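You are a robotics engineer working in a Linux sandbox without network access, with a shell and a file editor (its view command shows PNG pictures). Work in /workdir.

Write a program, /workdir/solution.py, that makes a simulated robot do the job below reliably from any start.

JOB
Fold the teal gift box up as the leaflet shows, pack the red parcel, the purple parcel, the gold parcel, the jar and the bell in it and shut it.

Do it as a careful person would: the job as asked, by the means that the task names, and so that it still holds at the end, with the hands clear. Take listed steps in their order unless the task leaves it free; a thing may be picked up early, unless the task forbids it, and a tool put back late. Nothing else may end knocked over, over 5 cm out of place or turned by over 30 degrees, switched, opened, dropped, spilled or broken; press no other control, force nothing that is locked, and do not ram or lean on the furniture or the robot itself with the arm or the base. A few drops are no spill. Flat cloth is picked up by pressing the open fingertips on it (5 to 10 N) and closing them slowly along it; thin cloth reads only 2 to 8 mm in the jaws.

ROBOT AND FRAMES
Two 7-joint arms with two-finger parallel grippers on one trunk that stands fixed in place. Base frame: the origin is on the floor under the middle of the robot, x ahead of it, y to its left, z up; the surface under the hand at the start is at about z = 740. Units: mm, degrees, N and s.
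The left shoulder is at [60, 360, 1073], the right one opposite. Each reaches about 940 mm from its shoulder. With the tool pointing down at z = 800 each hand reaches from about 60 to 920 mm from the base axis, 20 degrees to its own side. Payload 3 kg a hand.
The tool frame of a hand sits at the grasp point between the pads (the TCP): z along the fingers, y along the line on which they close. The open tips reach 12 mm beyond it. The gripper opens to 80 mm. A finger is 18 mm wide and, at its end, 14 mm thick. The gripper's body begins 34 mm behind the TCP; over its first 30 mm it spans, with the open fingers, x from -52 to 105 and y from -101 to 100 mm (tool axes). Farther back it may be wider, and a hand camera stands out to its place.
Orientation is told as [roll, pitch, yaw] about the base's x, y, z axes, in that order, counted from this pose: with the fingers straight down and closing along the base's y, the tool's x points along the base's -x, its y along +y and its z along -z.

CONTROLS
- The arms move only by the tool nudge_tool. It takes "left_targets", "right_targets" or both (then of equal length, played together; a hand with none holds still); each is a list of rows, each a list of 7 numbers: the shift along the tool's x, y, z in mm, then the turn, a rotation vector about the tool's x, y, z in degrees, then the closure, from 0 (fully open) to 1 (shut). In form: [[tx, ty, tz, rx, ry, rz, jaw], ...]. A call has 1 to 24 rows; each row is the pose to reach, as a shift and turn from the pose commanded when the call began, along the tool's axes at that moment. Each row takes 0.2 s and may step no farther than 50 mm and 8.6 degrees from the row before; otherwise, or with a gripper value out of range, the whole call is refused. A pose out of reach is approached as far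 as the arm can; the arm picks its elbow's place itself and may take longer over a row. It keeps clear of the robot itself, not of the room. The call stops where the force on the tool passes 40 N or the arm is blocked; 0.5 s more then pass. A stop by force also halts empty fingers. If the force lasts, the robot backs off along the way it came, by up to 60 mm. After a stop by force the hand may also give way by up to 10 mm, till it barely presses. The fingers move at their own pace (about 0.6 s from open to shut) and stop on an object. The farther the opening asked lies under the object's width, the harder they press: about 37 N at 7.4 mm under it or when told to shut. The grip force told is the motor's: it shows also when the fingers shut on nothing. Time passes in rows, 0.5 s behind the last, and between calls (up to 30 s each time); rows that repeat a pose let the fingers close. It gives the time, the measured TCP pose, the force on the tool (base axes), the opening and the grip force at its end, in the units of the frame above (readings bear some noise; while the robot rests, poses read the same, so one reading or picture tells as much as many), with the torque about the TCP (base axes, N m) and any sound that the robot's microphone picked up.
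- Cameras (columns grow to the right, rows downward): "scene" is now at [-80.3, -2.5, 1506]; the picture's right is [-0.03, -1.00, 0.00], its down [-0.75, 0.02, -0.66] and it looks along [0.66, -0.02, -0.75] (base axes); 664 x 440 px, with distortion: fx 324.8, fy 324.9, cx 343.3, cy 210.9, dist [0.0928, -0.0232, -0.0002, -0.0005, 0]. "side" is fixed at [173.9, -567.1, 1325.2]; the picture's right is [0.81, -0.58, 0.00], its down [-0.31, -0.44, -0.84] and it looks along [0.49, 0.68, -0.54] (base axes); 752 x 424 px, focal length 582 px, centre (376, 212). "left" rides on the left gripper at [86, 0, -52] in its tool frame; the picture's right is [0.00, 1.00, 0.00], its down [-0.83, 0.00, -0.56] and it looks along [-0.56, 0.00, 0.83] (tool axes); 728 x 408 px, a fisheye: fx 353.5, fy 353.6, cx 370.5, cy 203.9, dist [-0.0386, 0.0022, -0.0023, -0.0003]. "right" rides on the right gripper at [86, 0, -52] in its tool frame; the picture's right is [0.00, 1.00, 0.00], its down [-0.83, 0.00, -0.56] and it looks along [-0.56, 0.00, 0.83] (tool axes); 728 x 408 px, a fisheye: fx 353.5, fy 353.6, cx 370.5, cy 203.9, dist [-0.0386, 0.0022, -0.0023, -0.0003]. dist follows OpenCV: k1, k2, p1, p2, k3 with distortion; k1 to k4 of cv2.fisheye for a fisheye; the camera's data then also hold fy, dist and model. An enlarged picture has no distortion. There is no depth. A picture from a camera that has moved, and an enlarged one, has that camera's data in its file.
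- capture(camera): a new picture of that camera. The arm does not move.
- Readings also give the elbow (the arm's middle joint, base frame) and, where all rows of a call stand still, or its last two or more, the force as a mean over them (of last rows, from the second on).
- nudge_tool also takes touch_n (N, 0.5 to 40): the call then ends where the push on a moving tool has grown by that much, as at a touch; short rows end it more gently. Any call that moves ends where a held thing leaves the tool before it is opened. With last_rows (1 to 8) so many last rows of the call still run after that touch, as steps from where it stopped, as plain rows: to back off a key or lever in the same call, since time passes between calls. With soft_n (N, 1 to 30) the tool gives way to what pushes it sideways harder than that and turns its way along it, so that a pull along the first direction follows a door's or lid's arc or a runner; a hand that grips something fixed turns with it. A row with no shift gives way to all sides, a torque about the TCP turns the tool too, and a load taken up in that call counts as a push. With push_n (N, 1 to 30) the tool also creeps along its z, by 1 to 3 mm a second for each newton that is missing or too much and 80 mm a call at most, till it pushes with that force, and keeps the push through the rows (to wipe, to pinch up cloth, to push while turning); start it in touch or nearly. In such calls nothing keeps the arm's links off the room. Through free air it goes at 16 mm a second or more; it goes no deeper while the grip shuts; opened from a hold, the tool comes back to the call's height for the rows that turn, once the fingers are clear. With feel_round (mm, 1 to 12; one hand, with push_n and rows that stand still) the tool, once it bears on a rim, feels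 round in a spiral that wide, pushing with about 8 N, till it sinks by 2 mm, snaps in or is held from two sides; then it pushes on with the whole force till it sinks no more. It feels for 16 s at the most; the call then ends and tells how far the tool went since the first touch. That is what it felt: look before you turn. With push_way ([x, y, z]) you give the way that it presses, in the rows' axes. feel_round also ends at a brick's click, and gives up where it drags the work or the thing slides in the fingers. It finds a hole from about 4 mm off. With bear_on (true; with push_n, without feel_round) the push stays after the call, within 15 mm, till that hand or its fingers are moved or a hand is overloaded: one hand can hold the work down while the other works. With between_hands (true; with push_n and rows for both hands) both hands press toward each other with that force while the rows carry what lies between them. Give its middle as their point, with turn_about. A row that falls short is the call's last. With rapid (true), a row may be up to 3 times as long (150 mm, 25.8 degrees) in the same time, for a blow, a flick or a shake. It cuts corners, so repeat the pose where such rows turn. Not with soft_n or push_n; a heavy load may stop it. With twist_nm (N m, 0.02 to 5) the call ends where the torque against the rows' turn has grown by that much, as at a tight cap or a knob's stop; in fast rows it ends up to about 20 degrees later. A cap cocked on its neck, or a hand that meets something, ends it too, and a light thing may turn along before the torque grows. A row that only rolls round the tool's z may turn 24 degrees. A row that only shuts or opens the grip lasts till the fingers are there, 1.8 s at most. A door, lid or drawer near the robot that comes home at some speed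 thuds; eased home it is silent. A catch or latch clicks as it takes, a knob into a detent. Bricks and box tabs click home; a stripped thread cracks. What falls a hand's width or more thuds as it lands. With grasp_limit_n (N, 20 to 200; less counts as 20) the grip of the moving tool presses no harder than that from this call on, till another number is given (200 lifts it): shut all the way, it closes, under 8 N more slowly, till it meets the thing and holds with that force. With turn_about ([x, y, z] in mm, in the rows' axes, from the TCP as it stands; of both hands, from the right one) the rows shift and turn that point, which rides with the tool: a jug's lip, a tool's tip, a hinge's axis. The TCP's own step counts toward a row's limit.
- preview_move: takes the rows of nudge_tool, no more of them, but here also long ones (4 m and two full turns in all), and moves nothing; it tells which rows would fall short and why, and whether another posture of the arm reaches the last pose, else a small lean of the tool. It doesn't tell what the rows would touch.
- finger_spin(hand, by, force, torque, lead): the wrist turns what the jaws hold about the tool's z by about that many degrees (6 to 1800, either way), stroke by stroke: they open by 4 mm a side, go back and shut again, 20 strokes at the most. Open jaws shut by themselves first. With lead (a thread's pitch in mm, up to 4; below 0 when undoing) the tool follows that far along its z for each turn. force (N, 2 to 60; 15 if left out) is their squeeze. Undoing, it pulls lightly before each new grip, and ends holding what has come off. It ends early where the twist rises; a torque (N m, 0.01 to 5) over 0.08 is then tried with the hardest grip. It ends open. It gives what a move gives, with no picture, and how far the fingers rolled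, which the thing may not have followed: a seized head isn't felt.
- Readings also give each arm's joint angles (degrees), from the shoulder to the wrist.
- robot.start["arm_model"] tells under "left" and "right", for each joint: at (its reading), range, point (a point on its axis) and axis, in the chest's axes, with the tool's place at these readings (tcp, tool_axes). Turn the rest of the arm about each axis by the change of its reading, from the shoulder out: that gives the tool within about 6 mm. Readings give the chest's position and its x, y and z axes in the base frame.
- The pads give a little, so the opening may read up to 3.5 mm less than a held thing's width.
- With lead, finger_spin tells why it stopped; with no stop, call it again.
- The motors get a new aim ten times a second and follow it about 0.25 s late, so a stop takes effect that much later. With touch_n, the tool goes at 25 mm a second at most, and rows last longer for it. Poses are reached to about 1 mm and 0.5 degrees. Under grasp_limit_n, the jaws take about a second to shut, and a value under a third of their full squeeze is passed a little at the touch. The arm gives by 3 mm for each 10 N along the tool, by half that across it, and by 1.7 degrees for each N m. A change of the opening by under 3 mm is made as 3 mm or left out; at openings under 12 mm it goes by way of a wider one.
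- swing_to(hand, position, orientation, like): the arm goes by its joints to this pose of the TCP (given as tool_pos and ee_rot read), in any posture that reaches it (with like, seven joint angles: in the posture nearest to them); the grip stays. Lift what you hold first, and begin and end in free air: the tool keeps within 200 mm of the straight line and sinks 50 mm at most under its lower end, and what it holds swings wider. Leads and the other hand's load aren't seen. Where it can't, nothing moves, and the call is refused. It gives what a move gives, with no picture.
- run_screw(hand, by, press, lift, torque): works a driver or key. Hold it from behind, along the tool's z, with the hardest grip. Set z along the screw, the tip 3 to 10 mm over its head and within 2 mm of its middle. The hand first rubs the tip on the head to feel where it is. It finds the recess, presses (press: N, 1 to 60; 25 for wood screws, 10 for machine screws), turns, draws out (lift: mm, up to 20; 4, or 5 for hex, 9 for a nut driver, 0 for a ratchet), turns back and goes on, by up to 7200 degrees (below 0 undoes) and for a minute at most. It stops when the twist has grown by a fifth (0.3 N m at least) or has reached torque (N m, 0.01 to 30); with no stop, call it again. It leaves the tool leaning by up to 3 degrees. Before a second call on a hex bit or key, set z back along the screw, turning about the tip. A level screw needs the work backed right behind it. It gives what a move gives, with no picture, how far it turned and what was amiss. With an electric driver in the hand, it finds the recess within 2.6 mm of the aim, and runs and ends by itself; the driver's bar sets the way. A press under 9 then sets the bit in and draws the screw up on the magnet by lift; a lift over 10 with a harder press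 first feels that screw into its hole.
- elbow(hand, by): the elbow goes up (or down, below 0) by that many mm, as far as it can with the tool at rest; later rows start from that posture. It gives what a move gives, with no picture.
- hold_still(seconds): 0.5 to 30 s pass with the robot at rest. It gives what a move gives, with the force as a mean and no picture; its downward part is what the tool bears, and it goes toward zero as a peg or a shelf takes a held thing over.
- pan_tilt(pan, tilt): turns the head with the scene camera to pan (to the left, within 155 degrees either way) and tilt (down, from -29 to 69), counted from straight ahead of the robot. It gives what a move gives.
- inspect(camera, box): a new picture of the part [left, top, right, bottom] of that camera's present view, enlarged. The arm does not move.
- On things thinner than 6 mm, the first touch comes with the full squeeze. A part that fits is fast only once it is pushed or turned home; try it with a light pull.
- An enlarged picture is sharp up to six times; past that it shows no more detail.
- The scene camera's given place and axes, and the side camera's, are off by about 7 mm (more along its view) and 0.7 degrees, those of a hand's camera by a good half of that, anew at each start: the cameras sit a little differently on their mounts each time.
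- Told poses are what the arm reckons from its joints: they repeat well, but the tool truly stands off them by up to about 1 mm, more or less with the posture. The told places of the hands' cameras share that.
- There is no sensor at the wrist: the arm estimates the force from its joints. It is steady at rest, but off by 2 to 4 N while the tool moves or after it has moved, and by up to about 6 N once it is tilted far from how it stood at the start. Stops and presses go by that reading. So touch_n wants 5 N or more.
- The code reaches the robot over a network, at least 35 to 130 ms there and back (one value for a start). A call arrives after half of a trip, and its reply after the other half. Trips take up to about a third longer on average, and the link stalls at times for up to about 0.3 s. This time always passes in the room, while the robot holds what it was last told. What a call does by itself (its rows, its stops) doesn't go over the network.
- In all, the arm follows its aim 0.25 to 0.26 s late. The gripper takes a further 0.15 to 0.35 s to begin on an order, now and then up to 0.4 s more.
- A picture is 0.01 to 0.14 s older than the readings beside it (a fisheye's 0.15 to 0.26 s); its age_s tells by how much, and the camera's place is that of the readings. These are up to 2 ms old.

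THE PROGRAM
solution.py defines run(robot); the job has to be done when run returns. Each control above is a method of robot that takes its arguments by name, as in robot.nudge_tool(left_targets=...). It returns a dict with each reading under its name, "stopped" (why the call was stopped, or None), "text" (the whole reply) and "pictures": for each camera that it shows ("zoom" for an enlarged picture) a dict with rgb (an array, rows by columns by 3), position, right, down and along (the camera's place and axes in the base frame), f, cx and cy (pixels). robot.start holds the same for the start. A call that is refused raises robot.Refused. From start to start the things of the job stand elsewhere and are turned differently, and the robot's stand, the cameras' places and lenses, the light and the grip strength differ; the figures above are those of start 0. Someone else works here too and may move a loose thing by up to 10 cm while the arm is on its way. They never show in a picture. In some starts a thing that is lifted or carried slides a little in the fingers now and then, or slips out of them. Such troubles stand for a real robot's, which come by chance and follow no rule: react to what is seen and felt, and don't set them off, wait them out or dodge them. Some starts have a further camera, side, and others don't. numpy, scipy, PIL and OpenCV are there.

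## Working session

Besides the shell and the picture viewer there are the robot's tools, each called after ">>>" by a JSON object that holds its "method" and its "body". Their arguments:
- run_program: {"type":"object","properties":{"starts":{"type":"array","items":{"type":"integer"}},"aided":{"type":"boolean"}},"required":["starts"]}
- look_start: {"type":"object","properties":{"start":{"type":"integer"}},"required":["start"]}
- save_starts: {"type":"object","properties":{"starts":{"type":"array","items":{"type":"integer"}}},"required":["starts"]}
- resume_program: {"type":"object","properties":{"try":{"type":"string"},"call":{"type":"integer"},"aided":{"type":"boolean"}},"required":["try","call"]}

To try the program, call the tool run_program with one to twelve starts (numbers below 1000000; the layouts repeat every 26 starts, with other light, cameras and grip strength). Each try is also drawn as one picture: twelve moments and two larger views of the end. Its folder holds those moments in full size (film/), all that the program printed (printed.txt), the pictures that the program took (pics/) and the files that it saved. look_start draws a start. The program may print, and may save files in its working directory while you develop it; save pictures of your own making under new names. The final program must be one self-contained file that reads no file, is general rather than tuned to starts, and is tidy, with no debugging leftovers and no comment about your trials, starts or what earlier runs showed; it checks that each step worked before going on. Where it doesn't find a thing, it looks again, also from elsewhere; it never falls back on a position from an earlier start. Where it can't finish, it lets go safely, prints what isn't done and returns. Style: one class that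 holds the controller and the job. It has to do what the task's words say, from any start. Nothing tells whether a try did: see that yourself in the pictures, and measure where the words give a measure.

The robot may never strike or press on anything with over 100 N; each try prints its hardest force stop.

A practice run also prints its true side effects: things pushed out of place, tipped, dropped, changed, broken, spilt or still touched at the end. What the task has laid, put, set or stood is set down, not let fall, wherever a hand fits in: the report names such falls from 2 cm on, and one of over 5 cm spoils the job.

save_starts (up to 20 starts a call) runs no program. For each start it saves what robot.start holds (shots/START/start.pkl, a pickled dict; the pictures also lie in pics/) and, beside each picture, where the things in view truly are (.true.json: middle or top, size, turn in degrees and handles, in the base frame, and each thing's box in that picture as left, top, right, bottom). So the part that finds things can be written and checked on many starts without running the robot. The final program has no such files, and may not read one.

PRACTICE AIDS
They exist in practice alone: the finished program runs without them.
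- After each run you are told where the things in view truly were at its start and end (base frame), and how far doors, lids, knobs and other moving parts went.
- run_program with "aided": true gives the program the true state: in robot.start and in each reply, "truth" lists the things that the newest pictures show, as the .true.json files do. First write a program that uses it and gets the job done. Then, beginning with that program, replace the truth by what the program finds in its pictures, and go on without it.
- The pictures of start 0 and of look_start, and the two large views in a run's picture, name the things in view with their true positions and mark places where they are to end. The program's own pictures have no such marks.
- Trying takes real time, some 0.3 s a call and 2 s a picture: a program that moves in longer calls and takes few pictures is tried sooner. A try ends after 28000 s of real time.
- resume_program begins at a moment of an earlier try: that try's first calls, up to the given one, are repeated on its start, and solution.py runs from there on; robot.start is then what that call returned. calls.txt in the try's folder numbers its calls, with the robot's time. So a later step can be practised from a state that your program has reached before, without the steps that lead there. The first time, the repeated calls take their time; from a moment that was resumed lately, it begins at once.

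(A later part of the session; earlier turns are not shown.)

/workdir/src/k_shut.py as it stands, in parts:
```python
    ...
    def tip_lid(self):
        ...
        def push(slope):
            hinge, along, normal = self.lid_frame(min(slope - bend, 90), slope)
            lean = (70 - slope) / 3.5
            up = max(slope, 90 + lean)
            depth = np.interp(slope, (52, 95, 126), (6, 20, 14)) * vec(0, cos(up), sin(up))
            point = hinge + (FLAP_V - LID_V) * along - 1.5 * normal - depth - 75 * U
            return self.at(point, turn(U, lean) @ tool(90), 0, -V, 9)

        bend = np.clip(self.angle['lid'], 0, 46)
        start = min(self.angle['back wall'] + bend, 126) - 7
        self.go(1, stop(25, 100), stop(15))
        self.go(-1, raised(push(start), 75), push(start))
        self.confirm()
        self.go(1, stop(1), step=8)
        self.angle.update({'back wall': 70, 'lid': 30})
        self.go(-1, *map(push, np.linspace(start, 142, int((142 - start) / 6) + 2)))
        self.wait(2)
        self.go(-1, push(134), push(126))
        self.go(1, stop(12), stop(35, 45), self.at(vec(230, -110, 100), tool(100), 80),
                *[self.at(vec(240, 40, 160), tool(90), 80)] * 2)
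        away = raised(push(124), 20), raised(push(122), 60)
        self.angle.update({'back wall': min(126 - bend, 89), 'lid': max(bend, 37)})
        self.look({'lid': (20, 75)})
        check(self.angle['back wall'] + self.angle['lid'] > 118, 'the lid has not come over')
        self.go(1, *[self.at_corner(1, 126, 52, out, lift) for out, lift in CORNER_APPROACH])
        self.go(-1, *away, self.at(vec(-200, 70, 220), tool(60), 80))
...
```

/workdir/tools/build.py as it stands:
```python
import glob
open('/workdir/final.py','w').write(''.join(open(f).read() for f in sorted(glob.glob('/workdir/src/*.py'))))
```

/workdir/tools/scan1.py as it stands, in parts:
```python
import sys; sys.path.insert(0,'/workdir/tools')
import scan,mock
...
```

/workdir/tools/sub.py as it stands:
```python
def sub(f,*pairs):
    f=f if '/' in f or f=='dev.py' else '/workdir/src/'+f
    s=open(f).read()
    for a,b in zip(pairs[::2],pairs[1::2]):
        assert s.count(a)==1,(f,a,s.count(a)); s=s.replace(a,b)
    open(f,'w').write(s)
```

```bash
cd /workdir && python - <<'E'
import sys; sys.path.insert(0,'/workdir/tools')
from sub import sub
sub('k_shut.py',"np.linspace(start, 142, int((142 - start) / 6) + 2)","np.linspace(start, 138, int((138 - start) / 6) + 2)")
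sub('k_shut.py',"push(134), push(126)","push(132), push(126)")
E
python tools/build.py; grep -vE 'see |conf' runs/077_start13/full.txt | head -60 | cut -c1-135; cat tools/dry.py; sed -n 1,200p mock.py | cut -c1-220 | head -80
```

```text
#0 t0 prepare 
#1 t3 park:602 L(480 541 310) F(0 -1 0) w80.0 g0 q(-1 -15 -21 137 -6 57 -18) R(480 -540 310) F(-1 1 0) w80.0 g0 q(-11 -14 -12 138 -4 57
#2 t5 set_elbow:597 L(480 541 310) F(1 0 1) w80.0 g0 q(-23 -14 -1 138 -0 57 -23) RW0 FL0 RB0
#3 t6 set_elbow:597 R(480 -540 310) F(-0 1 1) w80.0 g0 q(-20 -14 -3 138 -1 56 -22) RW0 FL0 RB0
#7 t10 calibrate:713 L(-1 45 261) F(-0 -0 1) w80.0 g0 q(-6 -17 21 145 18 69 24) BW-0 RS0 RB0 LID0 FW-0 WT-0 LS0
#9 t15 calibrate:715 L(85 154 262) F(0 0 1) w80.0 g0 q(3 -22 -3 152 -1 49 -109) R(-116 -200 261) F(0 1 1) w80.0 g0 q(21 -15 24 147 16 4
#11 t15 lift_side -1
#12 t19 park:602 L(190 318 310) F(-1 -0 -0) w80.0 g0 q(-21 -14 -2 138 -1 57 -22) R(-158 -706 310) F(0 1 0) w80.0 g0 q(-21 -14 -2 137 -1
  #13 look (402 178 19) d(-0 -0 -0) sh0.76 err(0.0 -0.7 -0.3) 
  place (317 112 -90) margin -23 edge 207
#15 t24 station:692 R(-136 -0 117) F(0 1 1) w54.0 g0 q(32 22 33 129 -22 34 -27) LS0 LB0 LF-0 FW-0 BW-0 WT-0 LW0 IW0 LID0
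#16 t26 set_elbow:597 R(-135 -0 117) F(1 1 0) w54.0 g0 q(6 37 60 126 -48 44 -10) LS0 LB0 LF-0 FW-0 BW-0 WT-0 LW0 IW0 LID0
  #17 look (402 177 19) d(-1 -1 0) sh0.58 err(-0.6 -1.6 0.0) LS1/0
#18 t26 rock 1 -1
#19 t28 rock:858 R(-146 0 41) F(1 2 1) w51.0 g0 q(16 43 48 126 -60 37 -1) LS0 LB0 LF-0 FW-0 BW-0 WT-0 LW0 IW0 LID0
#22 t30 rock:860 R(-146 0 14) F(-2 -2 14) w50.8 g0 q(18 46 44 124 -64 36 2) LS0 LB0 LF0 FW0 BW0 WT-0 LW0 IW-0 LID-0
#23 t32 rock:864 R(-143 -0 14) F(-0 2 2) w43.9 g0 q(18 46 45 124 -64 36 1) LS0 LB0 LF0 FW0 BW0 WT-0 LW0 IW-0 LID-0
#24 t34 rock:866 R(-143 0 14) F(-4 -5 24) w43.5 g11 q(18 46 44 124 -64 35 2) LS0 LB0 LF0 FW0 BW0 WT-0 LW0 IW-0 LID-0
#25 t40 rock:870 R(-143 1 14) F(-4 -5 24) w41.6 g17 q(19 46 44 124 -64 36 2) LS0 LB0 LF0 FW0 BW0 WT-0 LW0 IW-0 LID-0
#26 t43 rock:873 R(-130 2 29) F(-4 1 25) w39.3 g6 q(9 62 56 107 -34 62 -28) LS37 LB0 LF0 FW0 BW0 WT-0 LW0 IW-0 LID-0
#27 t46 rock:875 L(192 317 310) F(-0 0 0) w80.0 g0 q(-21 -14 -2 138 -1 57 -22) R(-130 2 29) F(-3 1 24) w39.1 g6 q(9 62 56 107 -34 62 -2
#28 t48 rock:876 R(-147 -0 24) F(0 1 2) w54.0 g0 q(17 45 46 124 -60 37 -2) LS16 LF0 LB0 FW0 BW0 LW0 WT-0 IW-0 LID-0
#29 t49 station:692 R(-135 -0 117) F(2 1 -0) w54.0 g0 q(6 37 59 126 -48 44 -11) LS16 LF0 LB0 FW0 BW0 WT-0 LW0 IW-0 LID-0
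  #30 look (408 180 19) d(-2 0 -0) sh0.57 err(-0.6 -1.1 -0.0) LS18/16
#31 t49 prise 1 -1
#32 t51 prise:891 R(-154 -1 51) F(-0 0 0) w54.0 g0 q(19 38 45 128 -67 34 8) LS16 LF0 LB0 FW0 BW0 LW0 WT-0 IW-0 LID-0
#35 t53 prise:893 R(-150 -0 18) F(-0 1 0) w27.9 g0 q(22 43 41 125 -73 34 11) LS13 LB0 LF0 FW0 BW-0 LW0 WT-0 IW-0 LID0
#36 t54 prise:896 R(-151 1 23) F(4 -1 12) w14.5 g42 q(22 42 41 126 -74 33 13) LS21 LB0 LF0 FW0 BW0 LW0 WT-0 IW-0 LID-0
#37 t56 prise:897 R(-151 0 47) F(3 1 4) w4.6 g42 q(14 43 49 125 -58 38 -3) LS66 LB0 LF0 FW0 BW0 WT-0 LW0 IW-0 LID0
#38 t58 prise:902 R(-133 0 51) F(0 2 2) w2.1 g43 q(8 55 56 113 -37 56 -24) LS108 LB0 LF0 FW0 BW0 WT-0 IW-0 LW0 LID0
#39 t60 prise:903 L(186 317 310) F(-1 -0 1) w80.0 g0 q(-21 -14 -2 138 -1 57 -22) R(-133 -0 51) F(1 2 2) w2.1 g42 q(8 56 56 113 -37 57 -
#40 t61 prise:904 R(-143 -0 58) F(1 2 0) w64.3 g0 q(14 42 50 125 -54 39 -6) LS57 LB0 LF0 BW-0 FW0 WT-0 LW0 IW-0 LID0
#41 t62 station:692 R(-135 0 116) F(1 2 -0) w54.4 g0 q(6 36 60 128 -47 43 -10) LS57 LB0 LF0 BW-0 FW0 WT-0 LW0 IW-0 LID0
  #42 look (392 175 20) d(1 1 1) sh0.48 err(-0.8 -1.5 0.0) LS59/57
#43 t62 lift_side 1
#44 t68 park:602 L(208 312 310) F(-1 -0 -0) w80.0 g0 q(-21 -14 -2 138 -1 57 -22) R(-160 -663 306) F(1 1 -0) w80.0 g0 q(-122 54 113 138 
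#45 t69 park:602 L(208 313 310) F(-1 -0 -0) w80.0 g0 q(-21 -14 -2 138 -1 57 -22) R(-162 -703 310) F(1 2 1) w80.0 g0 q(-121 52 110 133 -
#46 t73 set_elbow:597 R(-162 -702 310) F(1 1 1) w80.0 g0 q(-23 -14 -0 138 -0 56 -23) RW0 FL-0
  #47 look (393 177 20) d(2 1 -0) sh0.68 err(0.7 -0.5 -0.2) LS76/57
  place (317 112 -90) margin -13 edge 207
#49 t74 hover_present:1270 R(-161 -704 310) F(1 1 1) w80.0 g0 q(-23 -14 -0 138 -0 56 -23) RW0 FL-0
#50 t78 hover_present:1274 R(-177 -186 150) F(1 0 1) w80.0 g0 q(14 -10 41 160 14 29 14) LF0 LS57 IW-0 WT-0 FW0 LB0 RW0
#52 t80 pick:1325 R(-178 -188 64) F(1 1 0) w72.0 g0 q(14 12 32 158 -28 14 43) LF0 IW-0 LS57 WT-0 FW0 LB0 RW0
#54 t83 lower:560 R(-178 -188 31) F(-0 1 -0) w72.0 g0 q(24 19 20 155 -42 10 53) LF0 IW-0 WT-0 LS57 FW0 LB0 RF0
#55 t84 pick:1331 R(-178 -188 31) F(-0 1 -0) w56.1 g0 q(24 19 20 155 -42 10 53) LF0 IW-0 WT-0 LS57 FW0 LB0 RF0
#56 t86 pick:1332 R(-178 -188 31) F(-0 1 -0) w48.1 g12 q(24 19 20 155 -42 10 53) LF0 IW-0 WT-0 LS57 FW0 LB0 RF0
#57 t87 pick:1334 R(-178 -188 87) F(1 1 -1) w48.1 g12 q(7 6 42 160 -15 16 33) LF0 IW-0 LS57 WT-0 FW0 LB0 RW0
#58 t92 set_aside:1372 R(205 -479 68) F(0 -1 1) w48.1 g12 q(-5 50 22 87 -23 48 -5) RW0 FL-0 RB0
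#59 t93 set_aside:1372 R(205 -479 49) F(1 0 -0) w48.1 g11 q(-4 52 21 86 -24 46 -4) RW0 FL-0 RB0
#60 t95 lower:560 R(205 -479 31) F(0 -0 2) w48.1 g12 q(-4 54 20 86 -24 45 -4) RW0 FL-0 RB0
#61 t97 set_aside:1375 R(204 -479 121) F(-1 -0 -0) w66.1 g0 q(-6 44 23 88 -21 52 -6) RW0 FL-0 RB0
#62 t100 park:602 L(205 312 310) F(-0 1 -0) w80.0 g0 q(-21 -14 -2 138 -1 57 -22) R(-161 -703 310) F(1 1 1) w80.0 g0 q(-36 -15 12 138 4 
#63 t102 set_elbow:597 R(-161 -703 310) F(1 1 2) w80.0 g0 q(-23 -14 -0 138 -0 57 -23) RW0 FL-0
  #64 look (393 177 20) d(0 -0 -0) sh0.58 err(0.8 -0.6 -0.2) LS76/57
  place (312 112 -90) margin 11 edge 207
#66 t107 station:692 R(-135 1 117) F(1 1 0) w54.0 g0 q(33 21 33 130 -21 34 -28) LS57 LB0 LF0 BW-0 FW0 WT-0 LW0 IW-0 LID0
#67 t109 set_elbow:597 R(-135 0 117) F(-0 0 -0) w54.0 g0 q(5 36 61 128 -49 44 -10) LS57 LB0 LF0 BW-0 FW0 WT-0 LW0 IW-0 LID0
  #68 look (392 175 20) d(-2 -1 0) sh0.50 err(-0.9 -1.4 -0.0) LS59/57
#70 t110 drag:789 R(-129 0 67) F(1 0 -0) w64.0 g0 q(12 42 53 126 -55 40 -7) LS57 LB0 LF0 FW0 BW-0 WT-0 LW0 IW-0 LID0
#73 t112 drag:791 R(-130 -0 26) F(0 1 1) w64.0 g0 q(16 46 47 124 -60 37 -4) LS57 LB0 LF0 FW0 BW-0 WT-0 LW0 IW-0 LID0
"""Dry run of final.py on the kinematic mock: reach, joint margins, arm gap, clearance per step."""
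import sys; sys.path.insert(0,'/workdir')
import final, pickle, json, glob, numpy as np, inspect, collections
from final import *
from mock import Mock
final.check=lambda c,t:None
class M(Mock):
    def nudge_tool(s,**k):
        for h in ('left','right'):
            t=k.get(h+'_targets')
            if t:
                assert len(t)<=24; p=np.zeros(3); r=Rotation.identity()
                for x in t:
                    q=Rotation.from_rotvec(x[3:6],degrees=True)
                    assert np.linalg.norm(np.array(x[:3])-p)<50 and np.degrees((r.inv()*q).magnitude())<8.6,(s.tag,x); p=np.array(x[:3]); r=q
        return super().nudge_tool(**k)
    def hold_still(s,seconds): s.t+=seconds; return s.read()
STEPS='calibrate rock prise drag hover_side slide hold_down push_side fold_ear fold_side raise_front roll_front lock_front fold_front take_tray raise_back fold_wing fold_lid hover_present pick set_aside put pack tip_lid enter_wings tuck_flap lid_is_shut settle run'.split()
class Dry(GiftBoxJob):
    def __init__(s,n):
        s.n=n; super().__init__(M(n,quiet=True)); s.clear=collections.defaultdict(lambda:(999,'')); s.target=None; s.notes=[]
        s.T={t['name']:t for f in glob.glob(f'/workdir/shots/{n}/pics/*.true.json') for t in json.load(open(f))['things']}
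    def take(s,camera,points=None): return s.as_view(camera,s.robot.start['pictures'][camera])
    def calibrate(s):
        b=s.T['teal gift box']; s.balance('scene'); s.balance('left'); s.overview=s.take('scene'); vs=[s.take(c) for c in ('scene','left','right')]
        s.place=s.search_box(vs[0],[vec(*b['centre'][:2],b['yaw'])]); s.fit(vs,[],[24,18,12,8,6,4,3,3],True)
        s.find_blank=lambda:None; s.balance=s.take; s.fit=lambda *a,**k:None; m={k:v.copy() for k,v in s.mount.items()}
        super().calibrate(); s.mount=m
    def see_present(s,name,view,region):
        if name not in s.things: t=s.T[name]; s.note_present(name,vec(*t['centre'][:2],t['yaw']))
        if view['camera']!='scene': s.target=name
        return 0
    def look(s,c=None): return 0
    def lock_front(s): s.clicks=2; super().lock_front()
    def match_box(s,*a): s.support={0:-abs(s.angle['lid']-s.lid)}; s.angle['lid']=s.lid
    lid=0
    def tuck_flap(s): super().tuck_flap(); s.lid=92
    def rock(s,h,sd): super().rock(h,sd); s.angle[f'{HAND[sd]} side']=16; s.floor[h]=1
    def best_place(s,zone,**a):
        p=super().best_place(zone,**a)
        if p is not s.place and s.angle['left side']>36: s.notes.append(f'{"FLPS"[[id(x["zone"]) for x in (FOLDING,LIDDING,PACKING,SHUTTING)].index(id(zone))]}{p[:2].astype(int)}m{s.zm(zone,[p]):.0f}')
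        return p
    def zm(s,zone,places): return 99-max(c.max() for c in s.crowding(zone,places,99).values())
    def path_to(s,g,h,sd):
        p=super().path_to(g,h,sd)
        if np.linalg.norm(g-s.place)>40: s.notes.append(f'path m{s.zm(s.rim[1][s.rim[3]],p):.0f}')
        return p
    def set_aside(s,n,h,*a): super().set_aside(n,h,*a); s.notes.append(f'{HAND[h][0]}>{n[:4]}{s.things[n][0][:2].astype(int)}'); s.target=None
    def nudge(s,rows,**k):
        names=[f.function for f in inspect.stack(0)]; tag=next(n for n in names if n in STEPS); s.robot.tag=tag
        for name in s.things:
            if name==s.target or (name in [*BOX,*s.packed] and tag not in('pick','set_aside','hover_present')): continue
            others=[o for o in s.things if o!=name]
            c=min(s.clearance(s.hand_points(*w),others).min() for row in rows.values() for w in row)
            s.clear[tag]=min(s.clear[tag],(round(c),name.split()[0]))
        super().nudge(rows,**k)
def one(n):
    j=Dry(n); j.run(); out=[f'{n} t{j.robot.t:.0f} sw{j.robot.swings} edge {j.edge:.0f} '+' '.join(j.notes)]
    by=collections.defaultdict(list)
    for l in j.robot.log: by[l[0]].append(l)
    for tag,L in by.items():
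        g=min(l[1] for l in L); e=max(l[2] for l in L); lim=min(l[3] for l in L); dq=max(l[4] for l in L); c=j.clear[tag]
        bad=[x for x,ok in ((f'gap{g}',g>8),(f'err{e}',e<2),(f'{lim[1]}:{lim[0]}',lim[0]>2),(f'dq{dq}',dq<32),(f'{c[1]}{c[0]}',c[0]>5)) if not ok]
        if bad: out.append(f'{tag}[{" ".join(bad)}]')
    return ' '.join(out)
if __name__=='__main__':
    from multiprocessing import Pool
    final.print=lambda *a:None
    ns=[int(a) for a in sys.argv[1:]] or range(26)
    with Pool(2) as p:
        for o in p.imap(one,ns): print(o,flush=True)
"""Kinematic stand-in for the robot: reports reach, joint margins and arm-arm gap."""
from arm import *
import copy,builtins
class Refused(Exception): pass
class Mock:
    Refused=Refused
    def __init__(s,n=0,state=None,quiet=False):
        s.start=pickle.load(open(f'/workdir/shots/{n}/start.pkl','rb')); st=state or s.start
        s.arm={h:Arm(s.start['arm_model'][h],np.array(s.start['chest position'])) for h in ('left','right')}
        for a in s.arm.values(): a.rng[3,0]=np.radians(29)
        s.q={h:np.radians(st[h+'_joint angles']) for h in s.arm}; s.w={h:st[h+'_gripper_width'] for h in s.arm}
        s.cmd={h:(np.array(st[h+'_tool_pos']),rot(st[h+'_ee_rot'])) for h in s.arm}; s.t=0; s.swings=0; s.log=[]; s.quiet=quiet; s.tag=''
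        s.start={**s.start,**s.read(),'pictures':s.start['pictures']}
    def read(s):
        r={'chest position':s.start['chest position'],'stopped':None,'text':'','time_s':round(s.t,1),'pictures':{}}
        for h in s.arm:
            r.update({h+'_tool_pos':list(s.cmd[h][0]),h+'_ee_rot':list(rpy_of(s.cmd[h][1])),h+'_wrist_force':[0,0,12.],h+'_moment':[0,0,0],h+'_gripper_width':max(2.4,s.w[h]),h+'_grip_force':20.,h+'_joint angles':list(np.
        return r
    def gap(s): return gap(balls(s.arm['left'].rods(s.q['left'],IN['left'])),balls(s.arm['right'].rods(s.q['right'],IN['right'])))
    def nudge_tool(s,left_targets=None,right_targets=None,**k):
        T={h:t for h,t in (('left',left_targets),('right',right_targets)) if t}; c0=dict(s.cmd); g=999; err=0; lim=(999,''); dq=0
        for i in range(len(next(iter(T.values())))):
            for h,t in T.items():
                p0,R0_=c0[h]; p=p0+R0_@np.array(t[i][:3]); R=R0_@Rot.from_rotvec(t[i][3:6],degrees=True).as_matrix()
                q,e=s.arm[h].ik(s.q[h],p,R); dq=max(dq,np.degrees(abs(q-s.q[h])).max()); s.q[h]=q; s.cmd[h]=(p,R); s.w[h]=80*(1-t[i][6]); err=max(err,e)
                m=np.degrees(np.minimum(q-s.arm[h].rng[:,0],s.arm[h].rng[:,1]-q)); lim=min(lim,(round(m.min()),f'{h[0]}j{m.argmin()+1}'))
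            g=min(g,s.gap()); s.t+=.2
        s.t+=.6; s.log.append((s.tag,round(g),round(err),lim,round(dq)))
        if not s.quiet: builtins.print(f'   mock {len(s.log)} {"".join(h[0] for h in T)} gap {g:.0f} err {err:.0f} lim {lim} dq {dq:.0f}')
        return s.read()
    def swing_to(s,hand,position,orientation,like):
        p,R=np.array(position,float),rot(orientation); a=s.arm[hand]; q,e=a.ik(np.radians(like),p,R); s.swings+=1
        for _ in range(25):
            n=s.null(hand,q); d=n@(np.radians(like)-q)
            if abs(d)<0.01: break
            q,e=a.ik(np.clip(q+n*np.clip(d*0.7,-.25,.25),*a.rng.T),p,R)
        s.q[hand]=q; s.cmd[hand]=(p,R); s.t+=2
        return s.read()
    def null(s,h,q):
        t,R,P,A=s.arm[h].fk(q); return np.linalg.svd(np.vstack([np.cross(A,t-P).T/1000,A.T]))[2][-1]
    def swivel(s,h):
        t,R,P,A=s.arm[h].fk(s.q[h]); S=np.array([60,-360*IN[h],1073.]); ax=P[4]-S; ax/=np.linalg.norm(ax); e=P[3]-S; side=np.cross(ax,[0,0,1.]); side/=np.linalg.norm(side)
        return np.degrees(np.arctan2(IN[h]*e@side,e@np.cross(side,ax)))
    def __getattr__(s,n): return lambda **k:s.read()
IN={'left':-1,'right':1}
def state(run,i):
    f=open(run+'/trace.pkl','rb'); L=[]
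    try:
        while 1: L.append(pickle.load(f))
    except EOFError: pass
    return L[i-1][2]
NAMES='upper elbow fore bar wrist link flange hand body1 body2 cam black fingers'.split()
def closest(m):
    A=m.arm['left'].rods(m.q['left'],-1); B=m.arm['right'].rods(m.q['right'],1)
    L=sorted((round(gap(balls([a]),balls([b]))),NAMES[i],NAMES[j]) for i,a in enumerate(A) for j,b in enumerate(B))
    return ' '.join(f'{a}-{b}:{g}' for g,a,b in L[:3])
```

View /workdir/runs/077_start13/film.png

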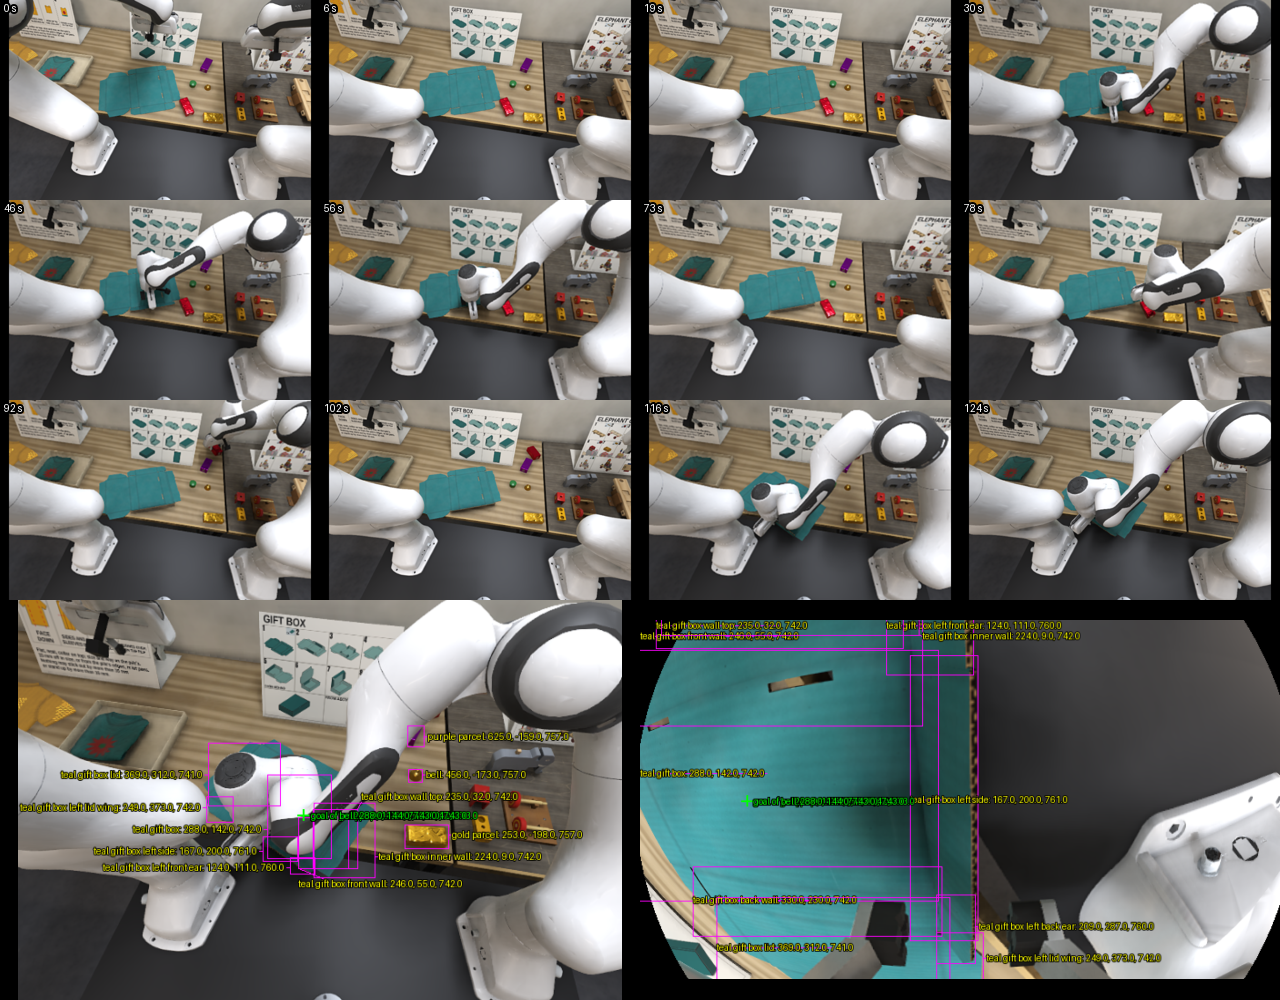

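```bash
cd /workdir; ls; wc -l src/*.py final.py; cat solution.py; cat dev.py
```

```text
__pycache__
arm.py
c2.py
c3.py
c4.py
c5.py
c6.py
can.py
dev.py
f
final.py
fold.py
lib.py
m
mock.py
p
pics
prim.py
q
runs
shots
solution.py
src
start0
tools
trace.pkl
view
   142 src/a_head.py
    25 src/b_init.py
   213 src/c_see.py
    91 src/d_table.py
   174 src/e_move.py
   100 src/f_find.py
   118 src/f_place.py
   175 src/g_sides.py
    97 src/h_front.py
   104 src/i_lid.py
   239 src/j_pack.py
   125 src/k_shut.py
    25 src/z_run.py
  1628 final.py
  3256 total
import sys; sys.path.insert(0,'/workdir')
from dev import *
def main(s):
    s.grasps=[]
    for i in range(2):
        if s.attempt(s.shut): break
def run(robot): resume(robot,'094_start7',452,main)
"""Dev wrapper round final.py: logs (log.txt = steps, full.txt = calls), state pickles for resuming."""
import sys, pickle, inspect, time, traceback, re, os
sys.path.insert(0,'/workdir')
import final
from final import *
np.set_printoptions(precision=0,suppress=True,linewidth=250)
def w(f,*a):
    with open(f,'a') as h: print(*a,file=h)
def log(*a): w('log.txt',*a); w('full.txt',*a)
SKIP={'nudge','move','go','wait','rise','take','views','call','<lambda>','<genexpr>','<listcomp>','attempt','insist','both','pressed','sweep','run','main','resume','start'}
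def where():
    f=sys._getframe(2); out=[]
    while f and len(out)<1:
        if f.f_code.co_filename.endswith('final.py') and f.f_code.co_name not in SKIP: out.append(f'{f.f_code.co_name}:{f.f_lineno}')
        f=f.f_back
    return out[0] if out else '-'
SHORT={'right side':'RS','left side':'LS','right front ear':'RF','right back ear':'RB','left front ear':'LF','left back ear':'LB','front wall':'FW','wall top':'WT','inner wall':'IW','back wall':'BW','lid':'LID','right lid wing':'RW','left lid wing':'LW','lid flap':'FL','right wing':'RW','left wing':'LW','flap':'FL'}
def I(a): return '('+' '.join(f'{x:.0f}' for x in a)+')'
class Proxy:
    def __init__(s,robot,n=0):
        s.r=robot; s.n=n; s.start=robot.start; s.Refused=robot.Refused; s.truth={}; s.t=robot.start.get('time_s',0); s.job=None; s.note(robot.start); s.fresh=[]
    def note(s,r):
        s.fresh=[]
        for t in r.get('truth') or []:
            k=t['name'].replace('teal gift box ',''); s.truth[k]=t; s.fresh.append(k)
        s.t=r.get('time_s',s.t)
    def __getattr__(s,name):
        def call(**k):
            s.n+=1; tag=where()
            try: r=getattr(s.r,name)(**k)
            except s.Refused as e: log(f'#{s.n} {tag} REFUSED {e}'); raise
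            s.note(r)
            with open('trace.pkl','ab') as f: pickle.dump((s.n,tag,name,k,{a:b for a,b in r.items() if a not in('pictures',)}),f)
            if 'left_tool_pos' in r and name not in('capture','inspect'):
                o=f'#{s.n} t{s.t:.0f} {tag}'
                for h in('left','right'):
                    if k.get(h+'_targets') or k.get('hand')==h or name=='hold_still':
                        p=np.array(r[h+'_tool_pos']); j=s.job; q=(p-vec(*j.place[:2],740))@turn(Z,j.place[2])
                        o+=f" {h[0].upper()}{I(q)} F{I(np.array(r[h+'_wrist_force'])@turn(Z,j.place[2]))} w{r[h+'_gripper_width']:.1f} g{r[h+'_grip_force']:.0f} q{I(r[h+'_joint angles'])}"
                m=re.search(r'heard[^\n]*',r['text']); o+=' '+m.group() if m else ''
                o+=' '+s.angles()
                w('full.txt',o)
                m=re.search(r'[^\n.;]*short by[^\n]*',r['text'])
                if r['stopped'] or m: log(f"  #{s.n} {tag} STOP {(r['stopped'] or m.group())[:140]}")
            return r
        return call
    def angles(s): return ' '.join(f"{SHORT[k]}{s.truth[k]['now']:.0f}" for k in s.fresh if k in SHORT and 'now' in s.truth[k])
class Dev(GiftBoxJob):
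    def __init__(s,robot,n=0):
        p=Proxy(robot,n); p.job=s; p.start={'arm_model':{'left':0,'right':0},**p.start}; super().__init__(p)
    def err(s):
        b=s.robot.truth.get('teal gift box')
        if not b: return ''
        d=(s.place[:2]-b['centre'][:2])@turn(Z,s.place[2])[:2,:2]
        return f"err({d[0]:.1f} {d[1]:.1f} {(s.place[2]-b['yaw']+180)%360-180:.1f})"
    def match_box(s,views,creases):
        t=time.process_time(); share=super().match_box(views,creases); s.share=share; s.cpu=time.process_time()-t
        return share
    def look(s,creases=None):
        before=s.place; n=s.robot.n+1
        w('looks.txt',n); pickle.dump((s.place,s.angle,s.mount,creases,dict(s.robot.truth),s.tint),open(f'look_{n}.pkl','wb'))
        try: return super().look(creases)
        finally:
            T={SHORT[k]:t['now'] for k,t in s.robot.truth.items() if k in SHORT and 'now' in t}
            log(f"  #{n} {'conf' if sys._getframe(1).f_code.co_name=='confirm' else 'look'} {I(s.place)} d{I((s.place-before)@turn(Z,s.place[2]))} sh{s.share:.2f} {s.err()} "+' '.join(f"{SHORT[k]}{s.angle[k]:.0f}/{T.get(SHORT[k],np.nan):.0f}" for k in creases or {}))
    def take(s,camera,points=None):
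        v=super().take(camera,points); pickle.dump({k:x for k,x in v.items() if k not in('rgb','teal','colour')},open(f'view_{s.robot.n}.pkl','wb')); w('views.txt',s.robot.n); return v
    def see_present(s,name,view,region):
        off=super().see_present(name,view,region); t=s.robot.truth.get(name); place=s.things[name][0] if off<1e9 else None
        w('full.txt',f'  #{s.robot.n} see {name} {view["camera"]} off{off:.0f}',f"{I(place)} err {I(place[:2]-t['centre'][:2])} {(place[2]-t.get('yaw',0)+90)%180-90:.0f}" if t and place is not None else ''); return off
    def lid_is_shut(s):
        r=super().lid_is_shut(); T={SHORT[k]:t['now'] for k,t in s.robot.truth.items() if k in SHORT and 'now' in t}
        log(f"  #{s.robot.n} shut? {r} BW{s.angle['back wall']:.0f}/{T.get('BW',np.nan):.0f} LID{s.angle['lid']:.0f}/{T.get('LID',np.nan):.0f} FL/{T.get('FL',np.nan):.0f}"); return r
    def best_place(s,zone,**a):
        p=super().best_place(zone,**a); log(f'  {"stay" if p is s.place else "place"} {I(p)} margin {99-max(c.max() for c in s.crowding(zone,[p],99).values()):.0f} edge {s.edge:.0f}'); return p
    def attempt(s,step,*a):
        d={k:v for k,v in s.__dict__.items() if k not in('robot','overview')}; d['state']={k:v for k,v in s.state.items() if k!='pictures'}
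        d['overview']=s.overview and {k:(v if k not in('rgb','teal','colour') else None) for k,v in s.overview.items()}
        pickle.dump(d,open(f'state_{s.robot.n}.pkl','wb'))
        args=' '.join(str(x) if np.isscalar(x) else I(x) for x in a); log(f'#{s.robot.n} t{s.robot.t:.0f} {step.__name__} {args}')
        return super().attempt(step,*a)
final.print=lambda *a:log('!!',*a)
def guarded(f):
    try: f()
    except Exception: log(traceback.format_exc()[-900:]); print('EXCEPTION',traceback.format_exc()[-300:])
def start(robot,main=None):
    s=Dev(robot); guarded(lambda:main(s) if main else s.run()); log(f'end #{s.robot.n} t{s.robot.t:.0f}')
def resume(robot,folder,n,main):
    s=Dev(robot,n); d=pickle.load(open(f'/workdir/runs/{folder}/state_{n}.pkl','rb')); s.__dict__.update(d); s.state={**d['state'],**robot.start}
    if s.overview: s.overview['rgb']=np.zeros((440,664,3),np.uint8)
    guarded(lambda:main(s)); log(f'end #{s.robot.n} t{s.robot.t:.0f}')
```

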